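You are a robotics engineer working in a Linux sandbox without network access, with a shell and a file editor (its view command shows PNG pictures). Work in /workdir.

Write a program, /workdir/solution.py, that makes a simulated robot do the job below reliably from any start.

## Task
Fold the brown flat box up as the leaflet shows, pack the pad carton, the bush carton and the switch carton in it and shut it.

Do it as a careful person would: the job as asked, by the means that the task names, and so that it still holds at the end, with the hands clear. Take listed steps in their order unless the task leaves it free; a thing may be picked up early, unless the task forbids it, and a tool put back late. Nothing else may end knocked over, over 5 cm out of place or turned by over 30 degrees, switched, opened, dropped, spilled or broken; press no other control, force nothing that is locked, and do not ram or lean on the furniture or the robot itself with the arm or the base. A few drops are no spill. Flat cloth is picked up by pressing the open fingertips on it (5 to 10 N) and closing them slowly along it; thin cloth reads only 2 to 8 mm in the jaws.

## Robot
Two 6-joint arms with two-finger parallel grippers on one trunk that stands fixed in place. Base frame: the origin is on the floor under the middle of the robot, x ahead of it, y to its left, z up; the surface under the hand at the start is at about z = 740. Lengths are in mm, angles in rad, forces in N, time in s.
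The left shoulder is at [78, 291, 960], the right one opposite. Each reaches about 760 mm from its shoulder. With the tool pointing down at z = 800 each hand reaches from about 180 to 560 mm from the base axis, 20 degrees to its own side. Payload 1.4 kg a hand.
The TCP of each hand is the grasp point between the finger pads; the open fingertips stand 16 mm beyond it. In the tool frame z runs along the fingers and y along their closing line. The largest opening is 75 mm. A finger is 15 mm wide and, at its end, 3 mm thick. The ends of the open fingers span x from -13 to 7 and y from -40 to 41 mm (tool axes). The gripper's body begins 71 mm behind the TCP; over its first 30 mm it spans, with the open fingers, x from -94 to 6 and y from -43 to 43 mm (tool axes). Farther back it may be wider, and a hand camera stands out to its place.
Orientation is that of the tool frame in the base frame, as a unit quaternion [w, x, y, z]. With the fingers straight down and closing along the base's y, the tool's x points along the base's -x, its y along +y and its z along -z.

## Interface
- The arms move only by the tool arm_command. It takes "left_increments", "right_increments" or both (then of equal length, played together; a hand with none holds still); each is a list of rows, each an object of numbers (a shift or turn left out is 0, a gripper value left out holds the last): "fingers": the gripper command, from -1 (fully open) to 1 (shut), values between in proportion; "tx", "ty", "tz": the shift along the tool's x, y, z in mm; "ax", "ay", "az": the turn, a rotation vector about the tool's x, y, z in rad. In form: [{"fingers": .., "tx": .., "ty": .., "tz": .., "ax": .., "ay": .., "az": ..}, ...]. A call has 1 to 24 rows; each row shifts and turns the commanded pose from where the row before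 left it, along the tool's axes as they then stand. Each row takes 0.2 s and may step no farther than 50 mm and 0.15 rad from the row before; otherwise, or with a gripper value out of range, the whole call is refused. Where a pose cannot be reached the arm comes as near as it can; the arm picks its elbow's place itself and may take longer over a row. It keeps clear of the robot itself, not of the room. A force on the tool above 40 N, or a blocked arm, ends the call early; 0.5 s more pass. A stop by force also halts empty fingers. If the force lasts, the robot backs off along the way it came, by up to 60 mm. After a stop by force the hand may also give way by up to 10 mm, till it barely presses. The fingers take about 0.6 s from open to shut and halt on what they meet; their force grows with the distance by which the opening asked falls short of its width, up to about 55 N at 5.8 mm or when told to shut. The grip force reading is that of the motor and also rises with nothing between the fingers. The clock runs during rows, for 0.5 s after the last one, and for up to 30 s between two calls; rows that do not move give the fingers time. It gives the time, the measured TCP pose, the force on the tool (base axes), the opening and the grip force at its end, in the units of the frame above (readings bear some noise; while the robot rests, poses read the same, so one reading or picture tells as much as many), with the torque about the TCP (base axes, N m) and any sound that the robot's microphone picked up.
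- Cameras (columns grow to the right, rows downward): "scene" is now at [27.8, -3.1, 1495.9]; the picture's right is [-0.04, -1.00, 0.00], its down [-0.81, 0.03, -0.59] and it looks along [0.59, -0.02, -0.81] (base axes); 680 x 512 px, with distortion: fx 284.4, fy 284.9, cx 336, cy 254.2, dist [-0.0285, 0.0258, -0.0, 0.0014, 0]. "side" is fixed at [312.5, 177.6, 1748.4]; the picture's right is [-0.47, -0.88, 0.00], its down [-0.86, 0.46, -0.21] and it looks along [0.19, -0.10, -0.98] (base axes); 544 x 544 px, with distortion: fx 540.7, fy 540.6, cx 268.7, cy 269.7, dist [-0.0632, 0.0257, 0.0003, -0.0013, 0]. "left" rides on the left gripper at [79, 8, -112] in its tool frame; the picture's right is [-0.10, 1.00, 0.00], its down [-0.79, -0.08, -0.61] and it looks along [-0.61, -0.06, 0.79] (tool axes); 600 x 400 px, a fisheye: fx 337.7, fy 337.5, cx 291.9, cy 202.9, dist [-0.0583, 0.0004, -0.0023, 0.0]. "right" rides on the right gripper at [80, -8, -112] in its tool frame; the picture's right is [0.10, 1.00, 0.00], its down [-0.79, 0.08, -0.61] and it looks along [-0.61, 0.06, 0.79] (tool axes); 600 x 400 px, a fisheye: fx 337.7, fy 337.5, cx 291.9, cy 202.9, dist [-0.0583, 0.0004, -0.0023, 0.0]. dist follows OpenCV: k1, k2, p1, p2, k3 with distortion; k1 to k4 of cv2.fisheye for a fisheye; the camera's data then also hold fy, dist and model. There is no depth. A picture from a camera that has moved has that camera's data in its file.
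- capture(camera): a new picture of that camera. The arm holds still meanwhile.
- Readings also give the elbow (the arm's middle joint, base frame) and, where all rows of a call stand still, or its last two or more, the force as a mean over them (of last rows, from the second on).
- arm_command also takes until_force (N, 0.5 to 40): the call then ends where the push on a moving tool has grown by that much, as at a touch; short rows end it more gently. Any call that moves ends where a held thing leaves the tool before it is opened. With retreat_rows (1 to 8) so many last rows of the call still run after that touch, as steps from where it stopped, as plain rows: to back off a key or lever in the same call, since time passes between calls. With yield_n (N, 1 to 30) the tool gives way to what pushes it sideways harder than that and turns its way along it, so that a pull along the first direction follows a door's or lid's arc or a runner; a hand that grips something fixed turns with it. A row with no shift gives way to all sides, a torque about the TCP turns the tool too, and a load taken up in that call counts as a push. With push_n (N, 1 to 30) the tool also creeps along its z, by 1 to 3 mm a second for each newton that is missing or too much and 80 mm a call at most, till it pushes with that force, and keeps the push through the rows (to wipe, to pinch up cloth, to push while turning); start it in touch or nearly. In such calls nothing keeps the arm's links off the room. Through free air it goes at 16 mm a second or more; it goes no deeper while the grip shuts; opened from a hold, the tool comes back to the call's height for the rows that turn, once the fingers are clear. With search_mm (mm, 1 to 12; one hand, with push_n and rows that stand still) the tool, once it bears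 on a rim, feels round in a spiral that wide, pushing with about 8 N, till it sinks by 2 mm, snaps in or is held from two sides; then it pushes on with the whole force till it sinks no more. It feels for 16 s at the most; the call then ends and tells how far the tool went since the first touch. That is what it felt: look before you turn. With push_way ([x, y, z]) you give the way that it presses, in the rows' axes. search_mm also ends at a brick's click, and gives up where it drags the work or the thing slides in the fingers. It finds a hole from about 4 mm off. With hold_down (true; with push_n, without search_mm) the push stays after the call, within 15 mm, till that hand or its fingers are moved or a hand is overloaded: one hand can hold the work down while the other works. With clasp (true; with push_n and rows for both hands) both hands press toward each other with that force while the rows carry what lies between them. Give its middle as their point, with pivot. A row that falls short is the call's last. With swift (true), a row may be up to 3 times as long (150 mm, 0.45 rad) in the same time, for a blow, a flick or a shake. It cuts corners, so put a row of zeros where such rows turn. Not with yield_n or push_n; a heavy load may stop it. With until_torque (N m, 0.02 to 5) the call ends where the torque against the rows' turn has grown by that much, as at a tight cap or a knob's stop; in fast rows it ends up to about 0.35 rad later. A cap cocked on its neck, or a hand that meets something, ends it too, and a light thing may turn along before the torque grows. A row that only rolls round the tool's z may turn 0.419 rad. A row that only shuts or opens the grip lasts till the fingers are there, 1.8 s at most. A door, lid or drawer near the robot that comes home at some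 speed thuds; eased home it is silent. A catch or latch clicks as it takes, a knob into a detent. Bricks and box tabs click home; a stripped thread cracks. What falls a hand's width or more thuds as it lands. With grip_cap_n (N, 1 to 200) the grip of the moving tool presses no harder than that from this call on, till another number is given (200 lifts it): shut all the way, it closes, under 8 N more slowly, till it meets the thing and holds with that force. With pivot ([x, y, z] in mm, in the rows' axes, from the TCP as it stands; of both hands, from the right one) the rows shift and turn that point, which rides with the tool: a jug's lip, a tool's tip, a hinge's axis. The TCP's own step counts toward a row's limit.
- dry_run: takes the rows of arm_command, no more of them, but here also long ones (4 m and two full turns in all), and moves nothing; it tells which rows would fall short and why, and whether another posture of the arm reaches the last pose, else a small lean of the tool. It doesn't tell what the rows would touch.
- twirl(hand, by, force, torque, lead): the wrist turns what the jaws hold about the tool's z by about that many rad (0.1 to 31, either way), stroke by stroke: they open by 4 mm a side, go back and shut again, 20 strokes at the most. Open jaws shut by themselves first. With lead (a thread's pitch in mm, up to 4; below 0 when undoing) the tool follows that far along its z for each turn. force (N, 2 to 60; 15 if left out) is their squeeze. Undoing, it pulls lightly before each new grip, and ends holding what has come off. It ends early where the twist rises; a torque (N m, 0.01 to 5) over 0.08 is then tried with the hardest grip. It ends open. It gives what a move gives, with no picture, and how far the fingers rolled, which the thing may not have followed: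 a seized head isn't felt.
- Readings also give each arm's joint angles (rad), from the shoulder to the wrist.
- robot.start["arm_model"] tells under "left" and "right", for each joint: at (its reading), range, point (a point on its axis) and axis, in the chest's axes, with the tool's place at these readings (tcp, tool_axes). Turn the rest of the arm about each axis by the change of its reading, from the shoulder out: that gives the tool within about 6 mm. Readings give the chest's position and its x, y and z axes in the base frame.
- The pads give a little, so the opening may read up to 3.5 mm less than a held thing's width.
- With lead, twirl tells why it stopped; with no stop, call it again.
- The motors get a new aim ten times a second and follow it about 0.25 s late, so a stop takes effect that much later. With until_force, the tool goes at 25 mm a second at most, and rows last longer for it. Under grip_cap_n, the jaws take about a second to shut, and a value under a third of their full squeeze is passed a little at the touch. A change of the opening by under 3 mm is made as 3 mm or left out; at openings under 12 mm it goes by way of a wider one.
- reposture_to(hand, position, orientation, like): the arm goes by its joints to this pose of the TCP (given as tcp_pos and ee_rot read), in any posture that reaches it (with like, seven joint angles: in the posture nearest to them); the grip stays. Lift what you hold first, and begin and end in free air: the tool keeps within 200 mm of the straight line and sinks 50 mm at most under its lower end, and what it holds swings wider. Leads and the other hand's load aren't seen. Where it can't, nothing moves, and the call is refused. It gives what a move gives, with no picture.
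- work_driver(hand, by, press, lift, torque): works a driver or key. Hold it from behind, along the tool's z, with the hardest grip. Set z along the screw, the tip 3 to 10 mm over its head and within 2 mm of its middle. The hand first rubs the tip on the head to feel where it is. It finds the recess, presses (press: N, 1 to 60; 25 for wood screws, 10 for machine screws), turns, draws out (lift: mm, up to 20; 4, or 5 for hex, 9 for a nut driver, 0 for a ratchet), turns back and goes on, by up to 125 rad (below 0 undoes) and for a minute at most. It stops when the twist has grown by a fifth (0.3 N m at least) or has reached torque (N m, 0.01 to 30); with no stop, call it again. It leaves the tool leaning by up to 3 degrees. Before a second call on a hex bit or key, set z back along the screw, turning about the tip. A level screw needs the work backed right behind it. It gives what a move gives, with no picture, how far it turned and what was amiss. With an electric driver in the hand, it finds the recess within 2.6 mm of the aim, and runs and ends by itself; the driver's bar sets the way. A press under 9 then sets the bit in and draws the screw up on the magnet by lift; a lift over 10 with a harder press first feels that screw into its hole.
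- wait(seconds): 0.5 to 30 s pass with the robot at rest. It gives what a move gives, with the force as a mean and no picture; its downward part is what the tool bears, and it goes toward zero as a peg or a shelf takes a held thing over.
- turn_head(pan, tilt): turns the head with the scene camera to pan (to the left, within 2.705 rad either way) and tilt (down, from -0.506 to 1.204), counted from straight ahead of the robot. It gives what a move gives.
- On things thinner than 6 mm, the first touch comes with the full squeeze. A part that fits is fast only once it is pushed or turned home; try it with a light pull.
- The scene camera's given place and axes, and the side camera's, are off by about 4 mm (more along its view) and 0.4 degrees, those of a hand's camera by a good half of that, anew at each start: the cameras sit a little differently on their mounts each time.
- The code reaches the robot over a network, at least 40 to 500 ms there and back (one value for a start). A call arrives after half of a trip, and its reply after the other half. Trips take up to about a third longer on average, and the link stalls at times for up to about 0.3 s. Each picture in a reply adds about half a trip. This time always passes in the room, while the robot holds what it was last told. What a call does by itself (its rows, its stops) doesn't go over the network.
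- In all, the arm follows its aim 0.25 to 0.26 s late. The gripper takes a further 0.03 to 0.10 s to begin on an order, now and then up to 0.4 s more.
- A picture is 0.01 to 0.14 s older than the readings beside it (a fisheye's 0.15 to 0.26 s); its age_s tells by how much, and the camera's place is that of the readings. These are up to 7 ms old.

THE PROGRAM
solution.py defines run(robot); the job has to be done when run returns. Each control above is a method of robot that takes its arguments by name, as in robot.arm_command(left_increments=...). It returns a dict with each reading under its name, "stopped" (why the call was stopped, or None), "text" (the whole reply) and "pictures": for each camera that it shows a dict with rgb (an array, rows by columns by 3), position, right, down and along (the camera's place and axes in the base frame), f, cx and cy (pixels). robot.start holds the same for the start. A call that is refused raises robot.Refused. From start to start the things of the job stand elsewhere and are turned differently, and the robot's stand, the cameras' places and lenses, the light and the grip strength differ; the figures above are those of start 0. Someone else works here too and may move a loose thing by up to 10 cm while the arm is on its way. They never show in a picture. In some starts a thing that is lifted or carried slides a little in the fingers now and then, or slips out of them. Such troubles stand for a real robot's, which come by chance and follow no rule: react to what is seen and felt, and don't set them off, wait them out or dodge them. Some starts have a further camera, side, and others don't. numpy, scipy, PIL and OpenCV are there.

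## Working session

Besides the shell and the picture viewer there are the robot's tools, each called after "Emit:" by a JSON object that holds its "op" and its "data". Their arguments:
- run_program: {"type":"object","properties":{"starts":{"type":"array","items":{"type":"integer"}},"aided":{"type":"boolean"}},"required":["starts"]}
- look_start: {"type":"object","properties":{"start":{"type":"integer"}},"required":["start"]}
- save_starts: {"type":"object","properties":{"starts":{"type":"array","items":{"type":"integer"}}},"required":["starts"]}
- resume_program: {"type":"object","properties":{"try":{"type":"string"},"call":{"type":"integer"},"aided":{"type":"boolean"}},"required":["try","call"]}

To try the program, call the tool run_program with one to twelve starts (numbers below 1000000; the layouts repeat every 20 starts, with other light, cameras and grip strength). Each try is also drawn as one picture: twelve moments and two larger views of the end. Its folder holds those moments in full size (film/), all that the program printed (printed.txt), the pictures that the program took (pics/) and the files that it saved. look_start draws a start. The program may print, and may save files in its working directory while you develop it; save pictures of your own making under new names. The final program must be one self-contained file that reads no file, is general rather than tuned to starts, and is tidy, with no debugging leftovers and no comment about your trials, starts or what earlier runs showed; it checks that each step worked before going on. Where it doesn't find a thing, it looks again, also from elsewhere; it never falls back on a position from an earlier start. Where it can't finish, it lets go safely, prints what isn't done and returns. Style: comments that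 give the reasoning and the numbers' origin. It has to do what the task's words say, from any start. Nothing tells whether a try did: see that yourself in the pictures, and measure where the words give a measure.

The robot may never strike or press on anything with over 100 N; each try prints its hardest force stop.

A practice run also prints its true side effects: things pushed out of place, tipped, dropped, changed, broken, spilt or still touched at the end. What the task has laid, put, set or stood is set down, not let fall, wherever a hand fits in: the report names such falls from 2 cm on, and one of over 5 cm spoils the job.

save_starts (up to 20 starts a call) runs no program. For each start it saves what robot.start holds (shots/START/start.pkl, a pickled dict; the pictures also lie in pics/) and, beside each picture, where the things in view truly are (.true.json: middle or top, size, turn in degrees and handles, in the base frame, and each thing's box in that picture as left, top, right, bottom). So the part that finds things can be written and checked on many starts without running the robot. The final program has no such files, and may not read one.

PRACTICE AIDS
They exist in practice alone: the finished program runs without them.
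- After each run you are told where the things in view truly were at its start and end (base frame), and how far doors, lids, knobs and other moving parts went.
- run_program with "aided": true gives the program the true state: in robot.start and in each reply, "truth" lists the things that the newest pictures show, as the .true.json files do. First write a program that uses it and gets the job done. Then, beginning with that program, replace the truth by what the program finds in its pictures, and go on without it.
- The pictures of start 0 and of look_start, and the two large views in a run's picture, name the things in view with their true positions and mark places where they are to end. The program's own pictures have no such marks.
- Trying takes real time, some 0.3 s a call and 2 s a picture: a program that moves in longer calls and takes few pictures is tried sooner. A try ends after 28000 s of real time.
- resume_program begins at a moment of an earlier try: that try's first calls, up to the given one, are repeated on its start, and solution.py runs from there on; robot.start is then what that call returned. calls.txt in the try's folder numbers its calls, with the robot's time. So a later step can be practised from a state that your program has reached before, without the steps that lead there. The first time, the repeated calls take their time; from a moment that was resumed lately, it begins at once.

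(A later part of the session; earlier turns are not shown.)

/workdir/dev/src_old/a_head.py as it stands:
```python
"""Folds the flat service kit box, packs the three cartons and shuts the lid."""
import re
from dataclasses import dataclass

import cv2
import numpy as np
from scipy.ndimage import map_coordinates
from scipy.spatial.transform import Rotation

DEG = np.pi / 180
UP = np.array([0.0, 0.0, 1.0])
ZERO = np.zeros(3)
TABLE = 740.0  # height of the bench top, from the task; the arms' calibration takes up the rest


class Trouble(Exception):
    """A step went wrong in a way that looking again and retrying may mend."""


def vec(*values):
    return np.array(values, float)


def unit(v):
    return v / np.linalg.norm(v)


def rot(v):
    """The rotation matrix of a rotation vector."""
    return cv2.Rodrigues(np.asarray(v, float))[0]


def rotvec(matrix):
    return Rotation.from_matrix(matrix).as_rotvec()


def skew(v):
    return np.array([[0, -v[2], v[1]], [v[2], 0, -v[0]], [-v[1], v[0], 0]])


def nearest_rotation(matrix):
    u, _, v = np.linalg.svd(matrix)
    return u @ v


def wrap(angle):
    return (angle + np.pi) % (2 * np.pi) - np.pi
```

```bash
cd /workdir; cat src/a_head.py src/b_camera.py src/c_box.py
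```

```text
"""Folds the flat service kit box, packs the three cartons and shuts the lid."""
import itertools
import re
from contextlib import suppress
from dataclasses import dataclass, replace

import cv2
import numpy as np
from scipy.ndimage import map_coordinates
from scipy.spatial.transform import Rotation

DEG = np.pi / 180
UP = np.array([0.0, 0.0, 1.0])
AHEAD = np.array([1.0, 0.0, 0.0])
ZERO = np.zeros(3)
TABLE = 740.0  # height of the bench top, from the task; the arms' calibration takes up the rest


class Trouble(Exception):
    """A step went wrong in a way that looking again and retrying may mend."""


def vec(*values):
    return np.array(values, float)


def unit(v):
    return v / np.linalg.norm(v)


def lean(way, toward, angle):
    """A way turned by so many degrees toward another that is square to it."""
    return way * np.cos(angle * DEG) + toward * np.sin(angle * DEG)


def rot(v):
    """The rotation matrix of a rotation vector."""
    return cv2.Rodrigues(np.asarray(v, float))[0]


def rotvec(matrix):
    return Rotation.from_matrix(matrix).as_rotvec()


def skew(v):
    return np.array([[0, -v[2], v[1]], [v[2], 0, -v[0]], [-v[1], v[0], 0]])


def nearest_rotation(matrix):
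    u, _, v = np.linalg.svd(matrix)
    return u @ v


def wrap(angle):
    return (angle + np.pi) % (2 * np.pi) - np.pi


# ---------------------------------------------------------------- pictures

class Picture:
    """One picture with its lens and its camera's place."""

    def __init__(self, data):
        self.rgb = np.asarray(data["rgb"])
        self.position = vec(*data["position"])
        self.axes = nearest_rotation(np.array([data["right"], data["down"], data["along"]], float).T)
        # As reported; and the part of the state that holds this camera's errors, the map from there
        # to its shift and turn, and the point that it turns about.
        self.reported, self.block, self.errors, self.pivot = (self.position, self.axes), None, None, None
        self.focal = vec(data["f"], data.get("fy", data["f"]))
        self.centre = vec(data["cx"], data["cy"])
        self.dist = vec(*data.get("dist", [0] * 5))
        self.fisheye = data.get("model") == "fisheye"
        colour = cv2.GaussianBlur(self.rgb.astype("f4"), (0, 0), 0.8)
        self.light = colour.mean(-1)
        # Red minus blue over the sum: about 0.17 higher on card than on the bench, in light or shade.
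        self.brown = (colour[..., 0] - colour[..., 2]) / (colour.sum(-1) + 10)
        # The black hands hide things. Card in shade is as dark but browner, and dark lines under
        # 5 px are only its cut edges.
        dark = self.light < 0.45 * np.percentile(self.light, 85)
        black = dark & (self.brown < np.median(np.append(self.brown[dark], 0)) + 0.1)
        black = cv2.morphologyEx(black.astype("u1"), cv2.MORPH_OPEN, np.ones((5, 5)))
        self.hidden = cv2.dilate(black, np.ones((7, 7)))

    def correct(self, error):
        """Shifts and turns the camera from its reported place."""
        position, axes = self.reported
        self.position = self.pivot + error[:3] + rot(error[3:]) @ (position - self.pivot)
        self.axes = rot(error[3:]) @ axes

    def project(self, points):
        x, y, z = np.moveaxis((points - self.position) @ self.axes, -1, 0)
        k = self.dist
        if self.fisheye:
            r = np.hypot(x, y) + 1e-9
            t = np.minimum(np.arctan2(r, z), 1.5)
            gain = t * np.polyval([k[3], k[2], k[1], k[0], 1], t * t) / r
            u, v = x * gain, y * gain
        else:
            z = np.maximum(z, 0.4 * np.hypot(x, y) + 1e-9)
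            x, y = x / z, y / z
            r2 = x * x + y * y
            gain = np.polyval([k[4], k[1], k[0], 1], r2)
            u = x * gain + 2 * k[2] * x * y + k[3] * (r2 + 2 * x * x)
            v = y * gain + 2 * k[3] * x * y + k[2] * (r2 + 2 * y * y)
        return np.stack([u, v], -1) * self.focal + self.centre

    @staticmethod
    def sample(image, pixels, outside=np.nan, order=1):
        return map_coordinates(image, [pixels[..., 1], pixels[..., 0]], order=order, cval=outside)

    def shows(self, pixels):
        return self.sample(self.hidden, pixels, 1, 0) == 0

    def draw(self, shape):
        """For each pixel, 0 where it should show no card, 1 on card that faces up, 2 on steep card."""
        image = np.zeros(self.light.shape, "f4")
        for corners in sorted(shape.panels(), key=lambda corners: corners[:, 2].mean()):
            normal = unit(np.cross(corners[1] - corners[0], corners[2] - corners[0]))
            facing_up = normal[2] * np.sign(normal @ (self.position - corners[0]))
            # The lens bends the sides, so each is drawn in four pieces.
            points = np.linspace(corners, np.roll(corners, -1, 0), 4, endpoint=False, axis=1).reshape(-1, 3)
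            cv2.fillPoly(image, [(self.project(points) * 16).round().astype("i4")],
                         np.interp(facing_up, (0.2, 0.7), (2, 1)), shift=4)
        return image

    def contrast(self, pixels, normals):
        """The steepest change of light or colour across each pixel's edge, within 1.5 px of it."""
        line = pixels[:, None] + normals[:, None] * np.arange(-2.5, 3)[None, :, None]
        light, brown = np.log(self.sample(self.light, line) + 5), self.sample(self.brown, line)
        change = np.abs(light[:, 2:] - light[:, :-2]) + 2.5 * np.abs(brown[:, 2:] - brown[:, :-2])
        return np.nan_to_num((change * (0.7, 1, 1, 0.7)).max(1))

    def finger_end(self, near):
        """The pixel of a black finger's end, which points up in its hand's pictures, or None."""
        corner = np.round(near).astype(int) - 18
        patch = self.light[corner[1]:corner[1] + 40, corner[0]:corner[0] + 37]
        patch = cv2.resize(patch, None, fx=4, fy=4, interpolation=cv2.INTER_CUBIC)
        finger, behind = np.percentile(patch[-20:], 10), np.median(patch[:40])
        _, labels = cv2.connectedComponents((patch < (finger + behind) / 2).astype("u1"))
        rows, columns = np.nonzero(labels == labels[-1, patch[-1].argmin()])
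        if behind < 1.6 * finger or rows.min() < 4 or np.ptp(columns[rows < rows.min() + 16]) > 48:
            return None
        return corner + (vec(columns[rows < rows.min() + 8].mean(), rows.min()) - 1.5) / 4


# ---------------------------------------------------------------- the box

def both_halves(half):
    return half + [(-x, y) for x, y in half[::-1]]


def box_panels():
    """name: (parent, a point on the crease, the crease's axis, outline, all as the blank lies flat).

    Box axes: origin under the middle of the base, y toward the lid, z up. The sizes are the
    blank's, measured in rectified pictures. A positive turn about the axis folds a panel inward.
    """
    panels = {
        "base": (None, None, None, both_halves([(101.5, -71.5), (101.5, 71.5)])),
        "front": ("base", (0, -71.5), (-1, 0), both_halves([(101.5, -122.5), (101.5, -71.5)])),
        "top": ("front", (0, -122.5), (-1, 0), both_halves([(99, -129.8), (99, -122.5)])),
        "inner": ("top", (0, -129.8), (-1, 0), both_halves([(95, -177.5), (98.5, -129.8)])),
        "back": ("base", (0, 71.5), (1, 0), both_halves([(100.5, 71.5), (100.5, 122.5)])),
        "lid": ("back", (0, 122.5), (1, 0), both_halves([(97, 122.5), (97, 255.5)])),
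        "flap": ("lid", (0, 255.5), (1, 0), both_halves([(92, 255.5), (80, 298)])),
    }
    side = np.array([(101.5, -68), (152.4, -68), (152.4, 68), (101.5, 68)])
    ear = np.array([(103.5, 68), (150.5, 68), (150.5, 109), (140, 127), (103.5, 127)])
    wing = np.array([(97, 129), (107, 132), (116, 139), (126, 151), (140, 177), (140, 232), (97, 249)])
    for sx in (1, -1):
        panels["side", sx] = ("base", (101.5 * sx, 0), (0, -sx), side * (sx, 1))
        panels["wing", sx] = ("lid", (97 * sx, 0), (0, -sx), wing * (sx, 1))
        for sy in (1, -1):
            panels["ear", sx, sy] = (("side", sx), (0, 68 * sy), (sy, 0), ear * (sx, sy))
    return panels


CARD = 3.0
PANELS = box_panels()
NAMES = list(PANELS)
CREASES = NAMES[1:]
TABS = [np.array([(38, -177.5), (42, -180), (70, -180), (74, -177.5)]) * (sx, 1) for sx in (1, -1)]


def lineage(name):
    return [] if name == "base" else [name] + lineage(PANELS[name][0])


def anticlockwise(outline):
    outline = np.array(outline, float)
    return outline if cv2.contourArea(outline.astype("f4"), True) > 0 else outline[::-1]


OUTLINES = [(name, anticlockwise(PANELS[name][3])) for name in NAMES]
OUTLINES += [("inner", anticlockwise(tab)) for tab in TABS]


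def edge_samples(step=4.0):
    """Points along all outlines, with the way along the edge, the way out and the panel's number."""
    rows = []
    for name, outline in OUTLINES:
        for a, b in zip(outline, np.roll(outline, -1, 0)):
            length = np.linalg.norm(b - a)
            along = (b - a) / length
            for s in np.linspace(3, length - 3, int(length / step)) if length > 9 else []:
                rows.append([*(a + s * along), 0, *along, 0, along[1], -along[0], 0, NAMES.index(name)])
    rows = np.array(rows)
    return rows[:, :3], rows[:, 3:6], rows[:, 6:9], rows[:, 9].astype(int)


EDGE_AT, EDGE_ALONG, EDGE_OUT, EDGE_PANEL = edge_samples()
MOVED_BY = np.array([[crease in lineage(name) for crease in CREASES] for name in NAMES])


class Shape:
    """The box at one place, with one set of crease angles."""

    def __init__(self, values):
        self.origin = vec(values[0], values[1], TABLE)
        self.axes = rot(UP * values[2])
        self.frames = {"base": (self.origin + UP * CARD / 2, self.axes)}
        self.hinges = []
        for name, angle in zip(CREASES, values[3:]):
            parent, point, axis, _ = PANELS[name]
            shift, axes = self.frames[parent]
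            point, axis = vec(*point, 0), vec(*axis, 0)
            turn = rot(axis * angle)
            self.frames[name] = (shift + axes @ (point - turn @ point), axes @ turn)
            self.hinges.append((shift + axes @ point, axes @ axis))

    def panels(self):
        """The corners of each panel in the room."""
        return [self.frames[name][0] + outline @ self.frames[name][1][:, :2].T for name, outline in OUTLINES]

    def edges(self):
        """The edge samples in the room: place on the card's middle plane, along, out, face normal."""
        shift = np.array([self.frames[name][0] for name in NAMES])[EDGE_PANEL]
        axes = np.array([self.frames[name][1] for name in NAMES])[EDGE_PANEL]
        at, along, out = (np.einsum("nij,nj->ni", axes, v) for v in (EDGE_AT, EDGE_ALONG, EDGE_OUT))
        return shift + at, along, out, axes[:, :, 2]

    def covers(self, eye, points, margin=0.0):
        """For each point, the share of the way from the eye at which card is first met (or inf)."""
        first = np.full(len(points), np.inf)
        for name, outline in OUTLINES:
            shift, axes = self.frames[name]
            start, ways = (eye - shift) @ axes, (points - eye) @ axes
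            sides = np.roll(outline, -1, 0) - outline
            normals = np.c_[sides[:, 1], -sides[:, 0]] / np.linalg.norm(sides, axis=1)[:, None]
            limits = np.r_[(normals * outline).sum(1) + margin, CARD / 2 + margin, CARD / 2 + margin]
            normals = np.vstack([np.c_[normals, np.zeros(len(normals))], UP, -UP])
            rate = ways @ normals.T + 1e-12
            share = (limits - normals @ start) / rate
            enter = np.where(rate < 0, share, 0).max(1)
            leave = np.where(rate > 0, share, np.inf).min(1)
            first = np.where(enter < leave, np.minimum(first, enter), first)
        return first

    def motion(self, points, panels, gradient):
        """How gradient . point changes with the box's place and its crease angles."""
        columns = [gradient[:, 0], gradient[:, 1], np.cross(points - self.origin, gradient)[:, 2]]
        for k, (point, axis) in enumerate(self.hinges):
            columns.append(np.cross(points - point, gradient) @ axis * MOVED_BY[panels, k])
        return np.stack(columns, 1)


def image_normals(picture, points, along):
    pixels = picture.project(points)
    tangent = picture.project(points + along) - pixels
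    length = np.linalg.norm(tangent, axis=1, keepdims=True) + 1e-9
    return pixels, tangent[:, ::-1] * (1, -1) / length


def pixel_gradient(picture, points, normals):
    """Pixels across the edge for each millimetre that its point moves."""
    pixels = picture.project(points)
    return np.stack([((picture.project(points + e) - pixels) * normals).sum(1) for e in np.eye(3)], 1)


def silhouette(shape, picture):
    """The edge samples where card should stand against something else, and the way out there."""
    at, along, out, face = shape.edges()
    across = np.cross(along, at - picture.position)
    across /= np.linalg.norm(across, axis=1, keepdims=True) + 1e-9
    found = []
    for sign in (1, -1):
        way = sign * across
        # Of the cut edge's two rims, the one farther out in the picture makes the outline.
        rim = at + face * np.sign((face * way).sum(1))[:, None] * CARD / 2
        clear = (out * way).sum(1) > -0.15
        for gap in (0.8, 4.0):
            clear[clear] = np.isinf(shape.covers(picture.position, (rim + gap * way)[clear]))
        found.append((rim[clear], along[clear], way[clear], EDGE_PANEL[clear]))
    rim, along, way, panels = (np.concatenate(part) for part in zip(*found))
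    pixels, normals = image_normals(picture, rim, along)
    normals *= np.sign(((picture.project(rim + way) - pixels) * normals).sum(1))[:, None]
    return rim, panels, pixels, normals


def find_edges(picture, pixels, normals, reach):
    """Searches across each expected edge for the step from card to bench. Gives found, offset."""
    offsets = np.arange(-reach.max() - 3, reach.max() + 3.1, 0.5)
    line = pixels[:, None] + normals[:, None] * offsets[None, :, None]
    brown = np.where(picture.shows(line), picture.sample(picture.brown, line), np.nan)
    step = np.nan_to_num(brown[:, :-6] - brown[:, 6:], nan=-1)
    offsets = offsets[3:-3]
    nearness = np.abs(offsets) / reach[:, None]
    best = np.where(nearness < 1, step * (1 - 0.3 * nearness), -1).argmax(1).clip(1, len(offsets) - 2)
    before, peak, after = (step[np.arange(len(best)), best + k] for k in (-1, 0, 1))
    found = (peak > 0.04) & (before > 0) & (after > 0) & (peak >= np.maximum(before, after))
    fine = 0.25 * (before - after) / np.minimum(before - 2 * peak + after, -1e-6)
    return found, offsets[best] + fine.clip(-0.5, 0.5)


def card_evidence(shape, picture):
    """For each pixel, whether it shows card and not bench, and steep card and not level, from -1 to 1.

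    Both are scaled by the square millimetres that a pixel covers.
    """
    visible = picture.hidden == 0
    level = (picture.draw(shape) == 1) & visible
    if not level.any():
        return np.zeros((2, *visible.shape))
    card = np.clip((picture.brown - np.median(picture.brown[level]) + 0.07) / 0.04, -1, 1)
    # The light comes from above. Steep card shows about half as light as level card.
    steep = np.clip((0.66 - picture.light / np.percentile(picture.light[level], 70)) / 0.1, -1, 1)
    area = (np.linalg.norm(shape.origin - picture.position) / picture.focal[0]) ** 2
    return np.array([card, steep * (card > 0)]) * visible * area


def likeness(shape, samples, picture, evidence):
    """How well a shape covers the card in a picture, and how well these of its edge samples show."""
    at, along, out, _ = (part[samples] for part in shape.edges())
    free = np.isinf(shape.covers(picture.position, at + out))
    pixels, normals = image_normals(picture, at[free], along[free])
    seen = picture.shows(pixels)
    # Plain card shows a contrast under 0.08, an edge one of 0.3 or more.
    edges = (np.tanh(picture.contrast(pixels[seen], normals[seen]) / 0.3) - 0.4).sum()
    drawn = picture.draw(shape)
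    return edges + (evidence[0][drawn > 0].sum() + (evidence[1] * (drawn - 1))[drawn > 1].sum()) / 30
```

```bash
cd /workdir; cat src/d_belief.py src/e_arm.py src/f_find.py
```

```text
# ---------------------------------------------------------------- what is known

# The spread of each arm's errors before it has seen anything (the task gives some millimetres and
# 2 to 6 degrees in all): joint zeros, camera mount, sag per N m, the arm's foot, joint gains.
ARM_SPREAD = np.r_[[0.04] * 6, [3.5] * 3, [0.005] * 3, [0.02] * 4, [10] * 3, [0.05] * 3, [0.03] * 6]
HEAD_SPREAD = vec(5, 5, 8, 0.01, 0.01, 0.01)
# What these errors leave unexplained from one picture to the next (play in the gears).
PLAY = vec(0.8, 0.8, 0.8, 0.004, 0.004, 0.004)
BOX = slice(0, 3 + len(CREASES))
HEAD = slice(BOX.stop, BOX.stop + 6)
ARMS = {"left": slice(HEAD.stop, HEAD.stop + len(ARM_SPREAD))}
ARMS["right"] = slice(ARMS["left"].stop, ARMS["left"].stop + len(ARM_SPREAD))


class Belief:
    """A Kalman filter over the box's place and creases and the errors of the head and the arms.

    The box is the one gauge that all cameras see, so each picture of it both finds the box and
    tells where the hand that took it truly is.
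    """

    def __init__(self):
        spread = np.r_[10, 10, 0.05, [0.003] * len(CREASES), HEAD_SPREAD, ARM_SPREAD, ARM_SPREAD]
        self.mean = np.zeros(len(spread))
        self.cov = np.diag(spread ** 2)

    def shape(self):
        return Shape(self.mean[BOX])

    def angle(self, crease):
        return self.mean[3 + CREASES.index(crease)] / DEG

    def expect(self, crease, angle, spread):
        """After a fold: the crease should now stand at this angle, give or take spread (degrees)."""
        k = 3 + CREASES.index(crease)
        self.cov[k, :] = self.cov[:, k] = 0
        self.mean[k], self.cov[k, k] = angle * DEG, (spread * DEG) ** 2

    def shaken(self, shift, turn):
        """The box may have slid by about so many millimetres and degrees."""
        self.cov[:3, :3] += np.diag(vec(shift, shift, turn * DEG) ** 2)

    def put(self, place):
        """The box was found anew, to within a cell and a step of find_box's search."""
        self.cov[:3, :] = self.cov[:, :3] = 0
        self.mean[:3] = place
        self.shaken(10, 3)

    def scan(self, pictures, creases):
        """Tries these creases at all angles and takes those that match the pictures best.

        Unlike observe, this needs no good guess, and it also sees card in front of card.
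        """
        values, numbers = self.mean[BOX].copy(), [CREASES.index(crease) for crease in creases]
        moved = MOVED_BY[EDGE_PANEL][:, numbers].any(1)
        evidence = [card_evidence(self.shape(), picture) for picture in pictures]

        def score(angles):
            values[np.add(numbers, 3)] = np.multiply(angles, DEG)
            return sum(likeness(Shape(values), moved, *pair) for pair in zip(pictures, evidence))

        # Only the ears ever bend backward.
        coarse = [range(-56 if crease[0] == "ear" else 0, 113, 8) for crease in creases]
        fine = [range(angle - 6, angle + 7, 2) for angle in max(itertools.product(*coarse), key=score)]
        for crease, angle in zip(creases, max(itertools.product(*fine), key=score)):
            self.expect(crease, angle, 2.5)

    def measure(self, block, jacobian, values, spread):
        """Takes in that jacobian times a block of the state gives these values."""
        gain = self.cov[:, block] @ jacobian.T
        gain = gain @ np.linalg.inv(jacobian @ gain[block] + np.eye(len(values)) * spread ** 2)
        self.mean = self.mean + gain @ (values - jacobian @ self.mean[block])
        self.cov = self.cov - gain @ jacobian @ self.cov[block]

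    def observe(self, picture):
        """Fits the box's outline in a picture and corrects the picture's camera.

        Gives the number of outline samples that fit: 0 if the box is not where it should be.
        """
        size = len(self.mean)
        to_camera = np.c_[np.zeros((6, size)), np.eye(6)]
        to_camera[:, picture.block] = picture.errors
        prior = np.r_[self.mean, np.zeros(6)]
        cov = np.diag(np.r_[np.zeros(size), PLAY ** 2])
        cov[:size, :size] = self.cov
        information = np.linalg.inv(cov)
        state, posterior = prior, information
        for limit in (45, 30, 18, 10, 6, 4, 3):
            picture.correct(to_camera @ state)
            centre, shape = picture.pivot + to_camera[:3] @ state, Shape(state[BOX])
            points, panels, pixels, normals = silhouette(shape, picture)
            gradient = pixel_gradient(picture, points, normals)
            jacobian = -np.c_[gradient, np.cross(points - centre, gradient)] @ to_camera
            jacobian[:, BOX] = shape.motion(points, panels, gradient)
            seen = picture.shows(pixels) & picture.shows(pixels + 3 * normals)
            if seen.sum() < 10:
                break
            doubt = np.sqrt(((jacobian @ cov) * jacobian).sum(1))
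            reach = np.minimum(3 * doubt + 3, limit)
            found, offset = find_edges(picture, pixels, normals, reach)
            jacobian, offset, width = jacobian[found], offset[found], np.maximum(reach[found] / 4, 1)
            change = np.zeros(len(state))
            for _ in range(4):
                # Neighbouring samples share their errors, so each counts as if 1.5 px or more off.
                weight = (1 + ((offset - jacobian @ change) / width) ** 2) ** -2 / (1.5 * width) ** 2
                posterior = information + jacobian.T @ (jacobian * weight[:, None])
                pull = jacobian.T @ (weight * offset) + information @ (prior - state)
                change = np.linalg.solve(posterior, pull)
            state = state + change
        else:
            good = int((np.abs(offset - jacobian @ change) < 1.2).sum())
            if good >= max(15, 0.4 * seen.sum()):
                picture.correct(to_camera @ state)
                self.mean, self.cov = state[:size], np.linalg.inv(posterior)[:size, :size]
                return good
        picture.correct(to_camera @ prior)
        return 0


# ---------------------------------------------------------------- the arms

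JOINTS = [0, 1, 3, 4, 5, 6]  # the third of the seven readings is not a joint of this arm
# From the force read against the lag behind the command: each joint's stiffness (N m a rad), and
# the lag that its friction leaves (rad).
STIFFNESS = vec(70, 75, 75, 10, 10, 10)
FRICTION_LAG = vec(4, 9, 9, 9, 5, 7) / 1000
FLEX = 0.1  # under load the links bend by a further tenth of the joints' lag, which no reading shows
MID_POSTURE = vec(0.7, 0.6, 1.6, 0.9, 1.57, 0)
TIP = vec(0, 0, 15)  # the end of the shut fingers, in the tool's axes
FINGER_ENDS = np.array([(6.4, 39, 14.6), (6.4, -39, 14.6)])  # the open ends as the camera sees them
ROW_TIME = 0.2
FAST = 230.0  # mm a second: just under a row's limit


@dataclass
class Step:
    """Bring the tool's point to at, with these axes, this opening and this force on the work."""
    at: np.ndarray
    axes: np.ndarray
    point: np.ndarray = None
    opening: float = None
    force: np.ndarray = None
    speed: float = 150.0


class Arm:
    """One arm: its kinematics, its true place, and the rows that take it along a path."""

    def __init__(self, start, name, belief):
        self.name, self.belief = name, belief
        self.side = 1 if name == "left" else -1
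        model = start["arm_model"][name]
        chest, axes = vec(*start["chest position"]), np.array(start["chest axes"]).T
        self.zero, self.limits = np.array(model["at"])[JOINTS], np.array(model["range"])[JOINTS]
        self.points = np.array(model["point"])[JOINTS] @ axes.T + chest
        self.joint_axes = np.array([unit(axes @ model["axis"][j]) for j in JOINTS])
        self.tool = axes @ model["tcp"] + chest, nearest_rotation(axes @ np.array(model["tool_axes"]).T)
        self.foot = self.points[0]
        self.read(start)
        self.restart()

    def read(self, reply):
        self.readings = list(reply[self.name + "_joint angles"])
        self.joints = np.array(self.readings)[JOINTS]
        w, x, y, z = reply[self.name + "_ee_rot"]
        self.reading = vec(*reply[self.name + "_tcp_pos"]), Rotation.from_quat([x, y, z, w]).as_matrix()
        self.opening = reply[self.name + "_opening"]
        self.felt = vec(*reply[self.name + "_ft_force"])

    def restart(self):
        self.command, self.commanded_joints = self.reading, self.joints
        self.goal_joints = self.joints
        self.force, self.lead, self.heading = ZERO, np.zeros(6), np.zeros(6)

    def chain(self, joints):
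        """The tool's place and axes, a point on each joint's axis, and the tool's Jacobian."""
        turn, shift, points, axes = np.eye(3), ZERO, [], []
        for point, axis, angle in zip(self.points, self.joint_axes, joints - self.zero):
            points.append(turn @ point + shift)
            axes.append(turn @ axis)
            local = rot(axis * angle)
            shift, turn = shift + turn @ (point - local @ point), turn @ local
        at, points, axes = turn @ self.tool[0] + shift, np.array(points), np.array(axes)
        return at, turn @ self.tool[1], points, np.vstack([np.cross(axes, at - points).T, axes.T])

    def solve(self, at, axes, joints=None):
        """Joints for a pose, and how far they stay from their limits (below 0: out of reach)."""
        if joints is None:
            bearing = np.arctan2(at[1] - self.foot[1], at[0] - self.foot[0])
            joints = np.r_[bearing * self.joint_axes[0, 2], MID_POSTURE[1:]]
        scale = vec(1, 1, 1, 200, 200, 200)
        for _ in range(60):
            now, now_axes, _, jacobian = self.chain(joints)
            error = np.r_[at - now, cv2.Rodrigues(axes @ now_axes.T)[0].ravel()] * scale
            if np.abs(error).max() < 0.02:
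                return joints, min((joints - self.limits[:, 0]).min(), (self.limits[:, 1] - joints).min())
            jacobian = jacobian * scale[:, None]
            change = np.linalg.solve(jacobian.T @ jacobian + 25 * np.eye(6), jacobian.T @ error)
            joints = joints + change * min(1, 0.4 / np.abs(change).max())
        return joints, -1.0

    def errors(self, joints, camera=False):
        """How the tool (or its camera) is shifted and turned by each error of ARM_SPREAD."""
        at, axes, points, jacobian = self.chain(joints)
        # Rough link masses (kg) are enough: the fitted sag of each joint scales its torque.
        loads = [(2, (points[1] + points[2]) / 2, 1.5), (3, (points[2] + points[3]) / 2, 1.0),
                 (4, points[4], 0.5), (5, points[5], 0.4), (6, at + axes @ (-35, 0, -100), 0.7)]
        torque = np.zeros(6)
        for count, centre, mass in loads:
            moments = np.cross(centre - points[:count], -UP * 9.81 * mass / 1000)
            torque[:count] += (moments * jacobian[3:, :count].T).sum(1)
        foot = np.eye(6)
        foot[:3, 3:] = -skew(at - self.foot)
        return np.hstack([jacobian, np.kron(np.eye(2), axes) * camera, (jacobian * torque)[:, 1:5],
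                          foot, jacobian * (joints - MID_POSTURE)])

    def error(self, joints):
        return self.errors(joints) @ self.belief.mean[ARMS[self.name]]

    def see_fingers(self, picture):
        """The open fingers' ends in the hand's own picture show how its camera sits on its mount."""
        at, axes = self.reading
        ends = at + FINGER_ENDS @ axes.T
        expected = picture.project(ends)
        found = [picture.finger_end(pixel) for pixel in expected]
        if self.opening > 74 and all(pixel is not None for pixel in found):
            points = ends.repeat(2, 0)
            gradient = pixel_gradient(picture, points, np.tile(np.eye(2), (2, 1)))
            mount = self.errors(self.joints, camera=True) - self.errors(self.joints)
            jacobian = -np.c_[gradient, np.cross(points - at, gradient)] @ mount
            self.belief.measure(ARMS[self.name], jacobian, (found - expected).ravel(), 1.0)

    def pose(self):
        """Where the tool truly is."""
        error = self.error(self.joints) - FLEX * self.chain(self.joints)[3] @ self.lead
        return self.reading[0] + error[:3], rot(error[3:]) @ self.reading[1]

    def pose_at(self, joints):
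        """Where the tool truly is at these joint readings, without a load."""
        (at, axes), error = self.chain(joints)[:2], self.error(joints)
        return at + error[:3], rot(error[3:]) @ axes

    def where(self, point=TIP):
        at, axes = self.pose()
        return at + axes @ point

    def give(self, way, point=TIP):
        """How many millimetres the tool's point gives along a way for each newton along it."""
        _, axes, _, jacobian = self.chain(self.joints)
        return ((np.r_[way, np.cross(axes @ point, way)] @ jacobian) ** 2 / STIFFNESS).sum() / 1000

    def margin(self, at, axes, point=TIP):
        """How far the joints stay from their limits (rad) with the tool's point at this place."""
        return self.joints_for(at - axes @ point, axes)[1]

    def away(self, at):
        return unit((at - self.foot) * (1, 1, 0))

    def easy_axes(self, at, tilt=0.0, roll=0.0):
        """The hand tilted away from the arm's foot, and rolled so that its camera goes outward."""
        camera = rot(-UP * self.side * roll * DEG) @ -self.away(at)
        return rot(np.cross(self.away(at), UP) * tilt * DEG) @ hand_axes(-UP, camera)

    def off(self, step, shift, **changes):
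        """A step through free air, shifted from another. It tilts outward if its reach needs it."""
        at, point = step.at + shift, TIP if step.point is None else step.point
        tilted = (rot(np.cross(self.away(at), UP) * tilt * DEG) @ step.axes for tilt in range(0, 60, 4))
        axes = next((axes for axes in tilted if self.margin(at, axes, point) > 0.15), step.axes)
        return replace(step, **{"at": at, "axes": axes, "force": None, "speed": FAST, **changes})

    def above(self, at, tilt=0.0, roll=0.0, opening=None):
        """A step through free air to an easy pose."""
        return self.off(Step(at, self.easy_axes(at, tilt, roll), opening=opening), ZERO)

    def joints_for(self, at, axes, near=None):
        """The joint readings at which the tool truly has this pose, and their margin."""
        near = self.solve(at, axes, near)[0]
        error = self.error(near)
        return self.solve(at - error[:3], rot(-error[3:]) @ axes, near)

    def rows_to(self, joints, opening):
        """Rows that take the command to these joints, within a row's 50 mm and 0.15 rad."""
        at, axes = self.chain(joints)[:2]
        count = 1 + int(max(np.linalg.norm(at - self.command[0]) / 47,
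                            np.linalg.norm(rotvec(self.command[1].T @ axes)) / 0.14))
        rows = []
        for between in np.linspace(self.commanded_joints, joints, count + 1)[1:]:
            at, axes = self.chain(between)[:2]
            move = np.r_[self.command[1].T @ (at - self.command[0]), rotvec(self.command[1].T @ axes)]
            rows.append(dict(zip(("tx", "ty", "tz", "ax", "ay", "az"), move.tolist())))
            if opening is not None:
                rows[-1]["fingers"] = float(np.clip(1 - opening / 37.5, -1, 1))
            self.command = at, axes
        self.commanded_joints = joints
        return rows

    def plan(self, step):
        """Rows for one step. The command leads the path by what force and friction will bend."""
        self.step = step
        point = TIP if step.point is None else step.point
        force = ZERO if step.force is None else step.force
        first, (last, margin) = self.goal_joints, self.joints_for(step.at - step.axes @ point, step.axes)
        if margin < 0.01:
            raise Trouble(f"the {self.name} arm cannot reach {step.at.round()}")
        start, start_axes = self.pose_at(first)
        start, start_force, stride = start + start_axes @ point, self.force, step.speed * ROW_TIME
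        count = max(1, np.linalg.norm(step.at - start) / stride,
                    np.linalg.norm(rotvec(start_axes.T @ step.axes)) / 0.1,
                    np.linalg.norm(force - start_force) / max(2, stride / 4))
        rows = []
        for share in np.linspace(0, 1, int(np.ceil(count - 0.05)) + 1)[1:]:
            # The point goes straight. The hand turns as the joints would, so never past their limits.
            between = first + (last - first) * share
            axes = self.pose_at(between)[1]
            joints, margin = self.joints_for(start + (step.at - start) * share - axes @ point, axes, between)
            joints = joints if margin > 0.01 else between
            self.force = start_force + (force - start_force) * share
            wrench = np.r_[self.force, np.cross(axes @ point, self.force)] / 1000
            lead = self.chain(joints)[3].T @ wrench / STIFFNESS
            # Friction opposes a joint's motion, or the growing load on one that stands still.
            loading = np.where(np.abs(lead) > np.abs(self.lead), lead - self.lead, 0)
            moving = joints - self.goal_joints
            drive = np.where(np.abs(moving) > 0.002, moving, moving + loading)
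            self.heading = np.clip(self.heading + drive / 0.002, -1, 1)
            self.goal_joints, self.lead = joints, lead
            rows += self.rows_to(joints + (1 + FLEX) * lead + FRICTION_LAG * self.heading, step.opening)
        return rows


def hand_axes(along, camera, pitch=0.0):
    """Tool axes with the fingers along one way and the camera to another, then pitched toward it."""
    z = unit(along)
    x = unit(camera - z * (z @ camera))
    return np.array([x, np.cross(z, x), z]).T @ rot(vec(0, pitch * DEG, 0))


# ---------------------------------------------------------------- finding things on the bench

class View:
    """A picture laid onto a level plane, in colours relative to the bench's own.

    Row i, column j shows the place corner + step * (i, j).
    """

    def __init__(self, picture, height, corner=(60.0, -720.0), shape=(180, 360), step=4.0):
        self.eye, self.height, self.corner, self.step = picture.position, height, vec(*corner), step
        self.places = self.corner + step * np.moveaxis(np.indices(shape), 0, -1)
        pixels = picture.project(np.dstack([self.places, np.full(shape, height)])).astype("f4")
        rgb = cv2.remap(picture.rgb, pixels, None, cv2.INTER_LINEAR).astype("f4")
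        # Of the bright part of the view, the bench is the widest stretch and less brown than card.
        light, brown = rgb.mean(-1), (rgb[..., 0] - rgb[..., 2]) / (rgb.sum(-1) + 10)
        bright = light > 0.65 * np.percentile(light, 90)
        rgb /= np.median(rgb[bright & (brown < np.percentile(brown[bright], 20) + 0.04)], 0)
        self.light = rgb.mean(-1)
        self.red, self.green, self.blue = np.moveaxis(rgb, -1, 0) / (rgb.sum(-1) + 0.05)
        brown = self.red - self.blue
        self.card = (brown > 0.08) & (brown < 0.35) & (self.light > 0.5)
        self.bench = (np.abs(brown) < 0.05) & (self.light > 0.6)

    def cells(self, points):
        """Where points of the room appear, as OpenCV's column and row in sixteenths."""
        rays = points - self.eye
        places = self.eye[:2] + rays[:, :2] * (self.height - self.eye[2]) / rays[:, 2:]
        return ((places - self.corner)[:, ::-1] / self.step * 16).round().astype("i4")

    def mask(self, solids):
        mask = np.zeros(self.light.shape, "u1")
        for corners in solids:
            cv2.fillConvexPoly(mask, cv2.convexHull(self.cells(corners)), 1, shift=4)
        return mask

    def match(self, evidence, solids, band):
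        """The shift at which solids cover most evidence and a band of mm around them least."""
        mask = self.mask(solids)
        around = cv2.dilate(mask, np.ones((1 + 2 * int(band / self.step),) * 2))
        column, row, width, height = cv2.boundingRect(around)
        template = (2.0 * mask - around)[row:row + height, column:column + width].astype("f4")
        evidence = np.pad(evidence, ((height // 2,) * 2, (width // 2,) * 2)).astype("f4")
        score = cv2.matchTemplate(evidence, template, cv2.TM_CCORR) / np.abs(template).sum()
        best = np.unravel_index(score.argmax(), score.shape)
        return score[best], (vec(*best) - (row + height // 2, column + width // 2)) * self.step


def find_box(picture, angles):
    """The place and turn of the box, folded to these angles, and the share of it that matches."""
    view = View(picture, TABLE + CARD)
    evidence = view.card * 1.0 - view.bench
    middle, found = view.places.mean((0, 1)), []
    for yaw in np.arange(0, 360, 3) * DEG:
        score, shift = view.match(evidence, Shape(np.r_[middle, yaw, angles]).panels(), 16)
        found.append((score, *(middle + shift), yaw))
    return vec(*max(found)[1:]), max(found)[0]


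def find_bench_edge(picture):
    """The x from which on the bench is seen. The robot's own table hides any edge nearer than 190."""
    view = View(picture, TABLE)
    top = cv2.morphologyEx((view.bench | view.card).astype("u1"), cv2.MORPH_OPEN, np.ones((15, 1)))
    ahead = np.abs(view.places[0, :, 1]) < 450
    return float(np.median(view.places[top.argmax(0), 0, 0][ahead]))


# Length, width and height, measured in rectified pictures like the blank.
CARTONS = {"pad": (74, 54, 17), "bush": (60, 32, 20), "switch": (64, 30, 22)}


def carton_evidence(view, name):
    """From 1 where the view has this carton's colour to -1 where it has another; 0 on black."""
    if name == "bush":
        level = view.green - view.blue - np.abs(view.red - view.green) / 2 - 0.085  # yellow, not brown
    elif name == "switch":
        level = view.blue - view.red - 0.07
    else:
        # White is told from the grey bench by the light nearby, as shade falls on both alike.
        window = (1 + 2 * int(70 / view.step),) * 2
        weight = (view.bench & (view.light < 1.12)) + 1e-3 * (view.light > 0.6) + 1e-6
        nearby = np.minimum(cv2.blur(view.light * weight, window) / cv2.blur(weight, window), 1.08)
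        level = np.minimum(view.light / nearby - 1.1, 0.11 - np.abs(view.red - view.blue))
    evidence = np.clip(level / 0.04, -1, 1) * ((level > 0) | (view.light > 0.45))
    # A patch longer than any carton is the leaflet or an arm. Print leaves gaps of up to 14 mm.
    _, labels, boxes, _ = cv2.connectedComponentsWithStats((evidence > 0.3).astype("u1"))
    evidence[(boxes[labels, 2:4].max(-1) * view.step > 125) & (labels > 0)] = -1
    return cv2.morphologyEx(evidence, cv2.MORPH_CLOSE, np.ones((1 + 2 * int(7 / view.step),) * 2))


def find_carton(picture, name, near=None, floor=TABLE):
    """A carton's place and turn, anywhere on the bench or within 130 mm of near; else None."""
    size = vec(*CARTONS[name])
    window = ((110.0, -680.0), (220, 454), 3.0) if near is None else (near[:2] - 130, (174, 174), 1.5)
    view = View(picture, floor + size[2], *window)
    evidence = carton_evidence(view, name)
    # The white carton's shaded sides are as grey as the bench, so only its top counts.
    levels = (1,) if name == "pad" else (0, 1)
    corners = np.array([(x, y, z) for x in (-0.5, 0.5) for y in (-0.5, 0.5) for z in levels]) * size

    def solid(place):
        return [corners @ rot(UP * place[2]).T + (*place[:2], floor)]

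    middle, found = view.places.mean((0, 1)), []
    for yaw in np.arange(0, 180, 10) * DEG:
        score, shift = view.match(evidence, solid([*middle, yaw]), 15)
        found.append((score, *(middle + shift), yaw))
    place = vec(*max(found)[1:])
    for stride in (4, 4, 2, 2, 1, 1):
        for way in np.diag([1, 1, 2 * DEG]) * stride:
            place = max((place, place - way, place + way),
                        key=lambda trial: (view.mask(solid(trial)) * evidence).sum())
    return place if max(found)[0] > 0.7 else None
```

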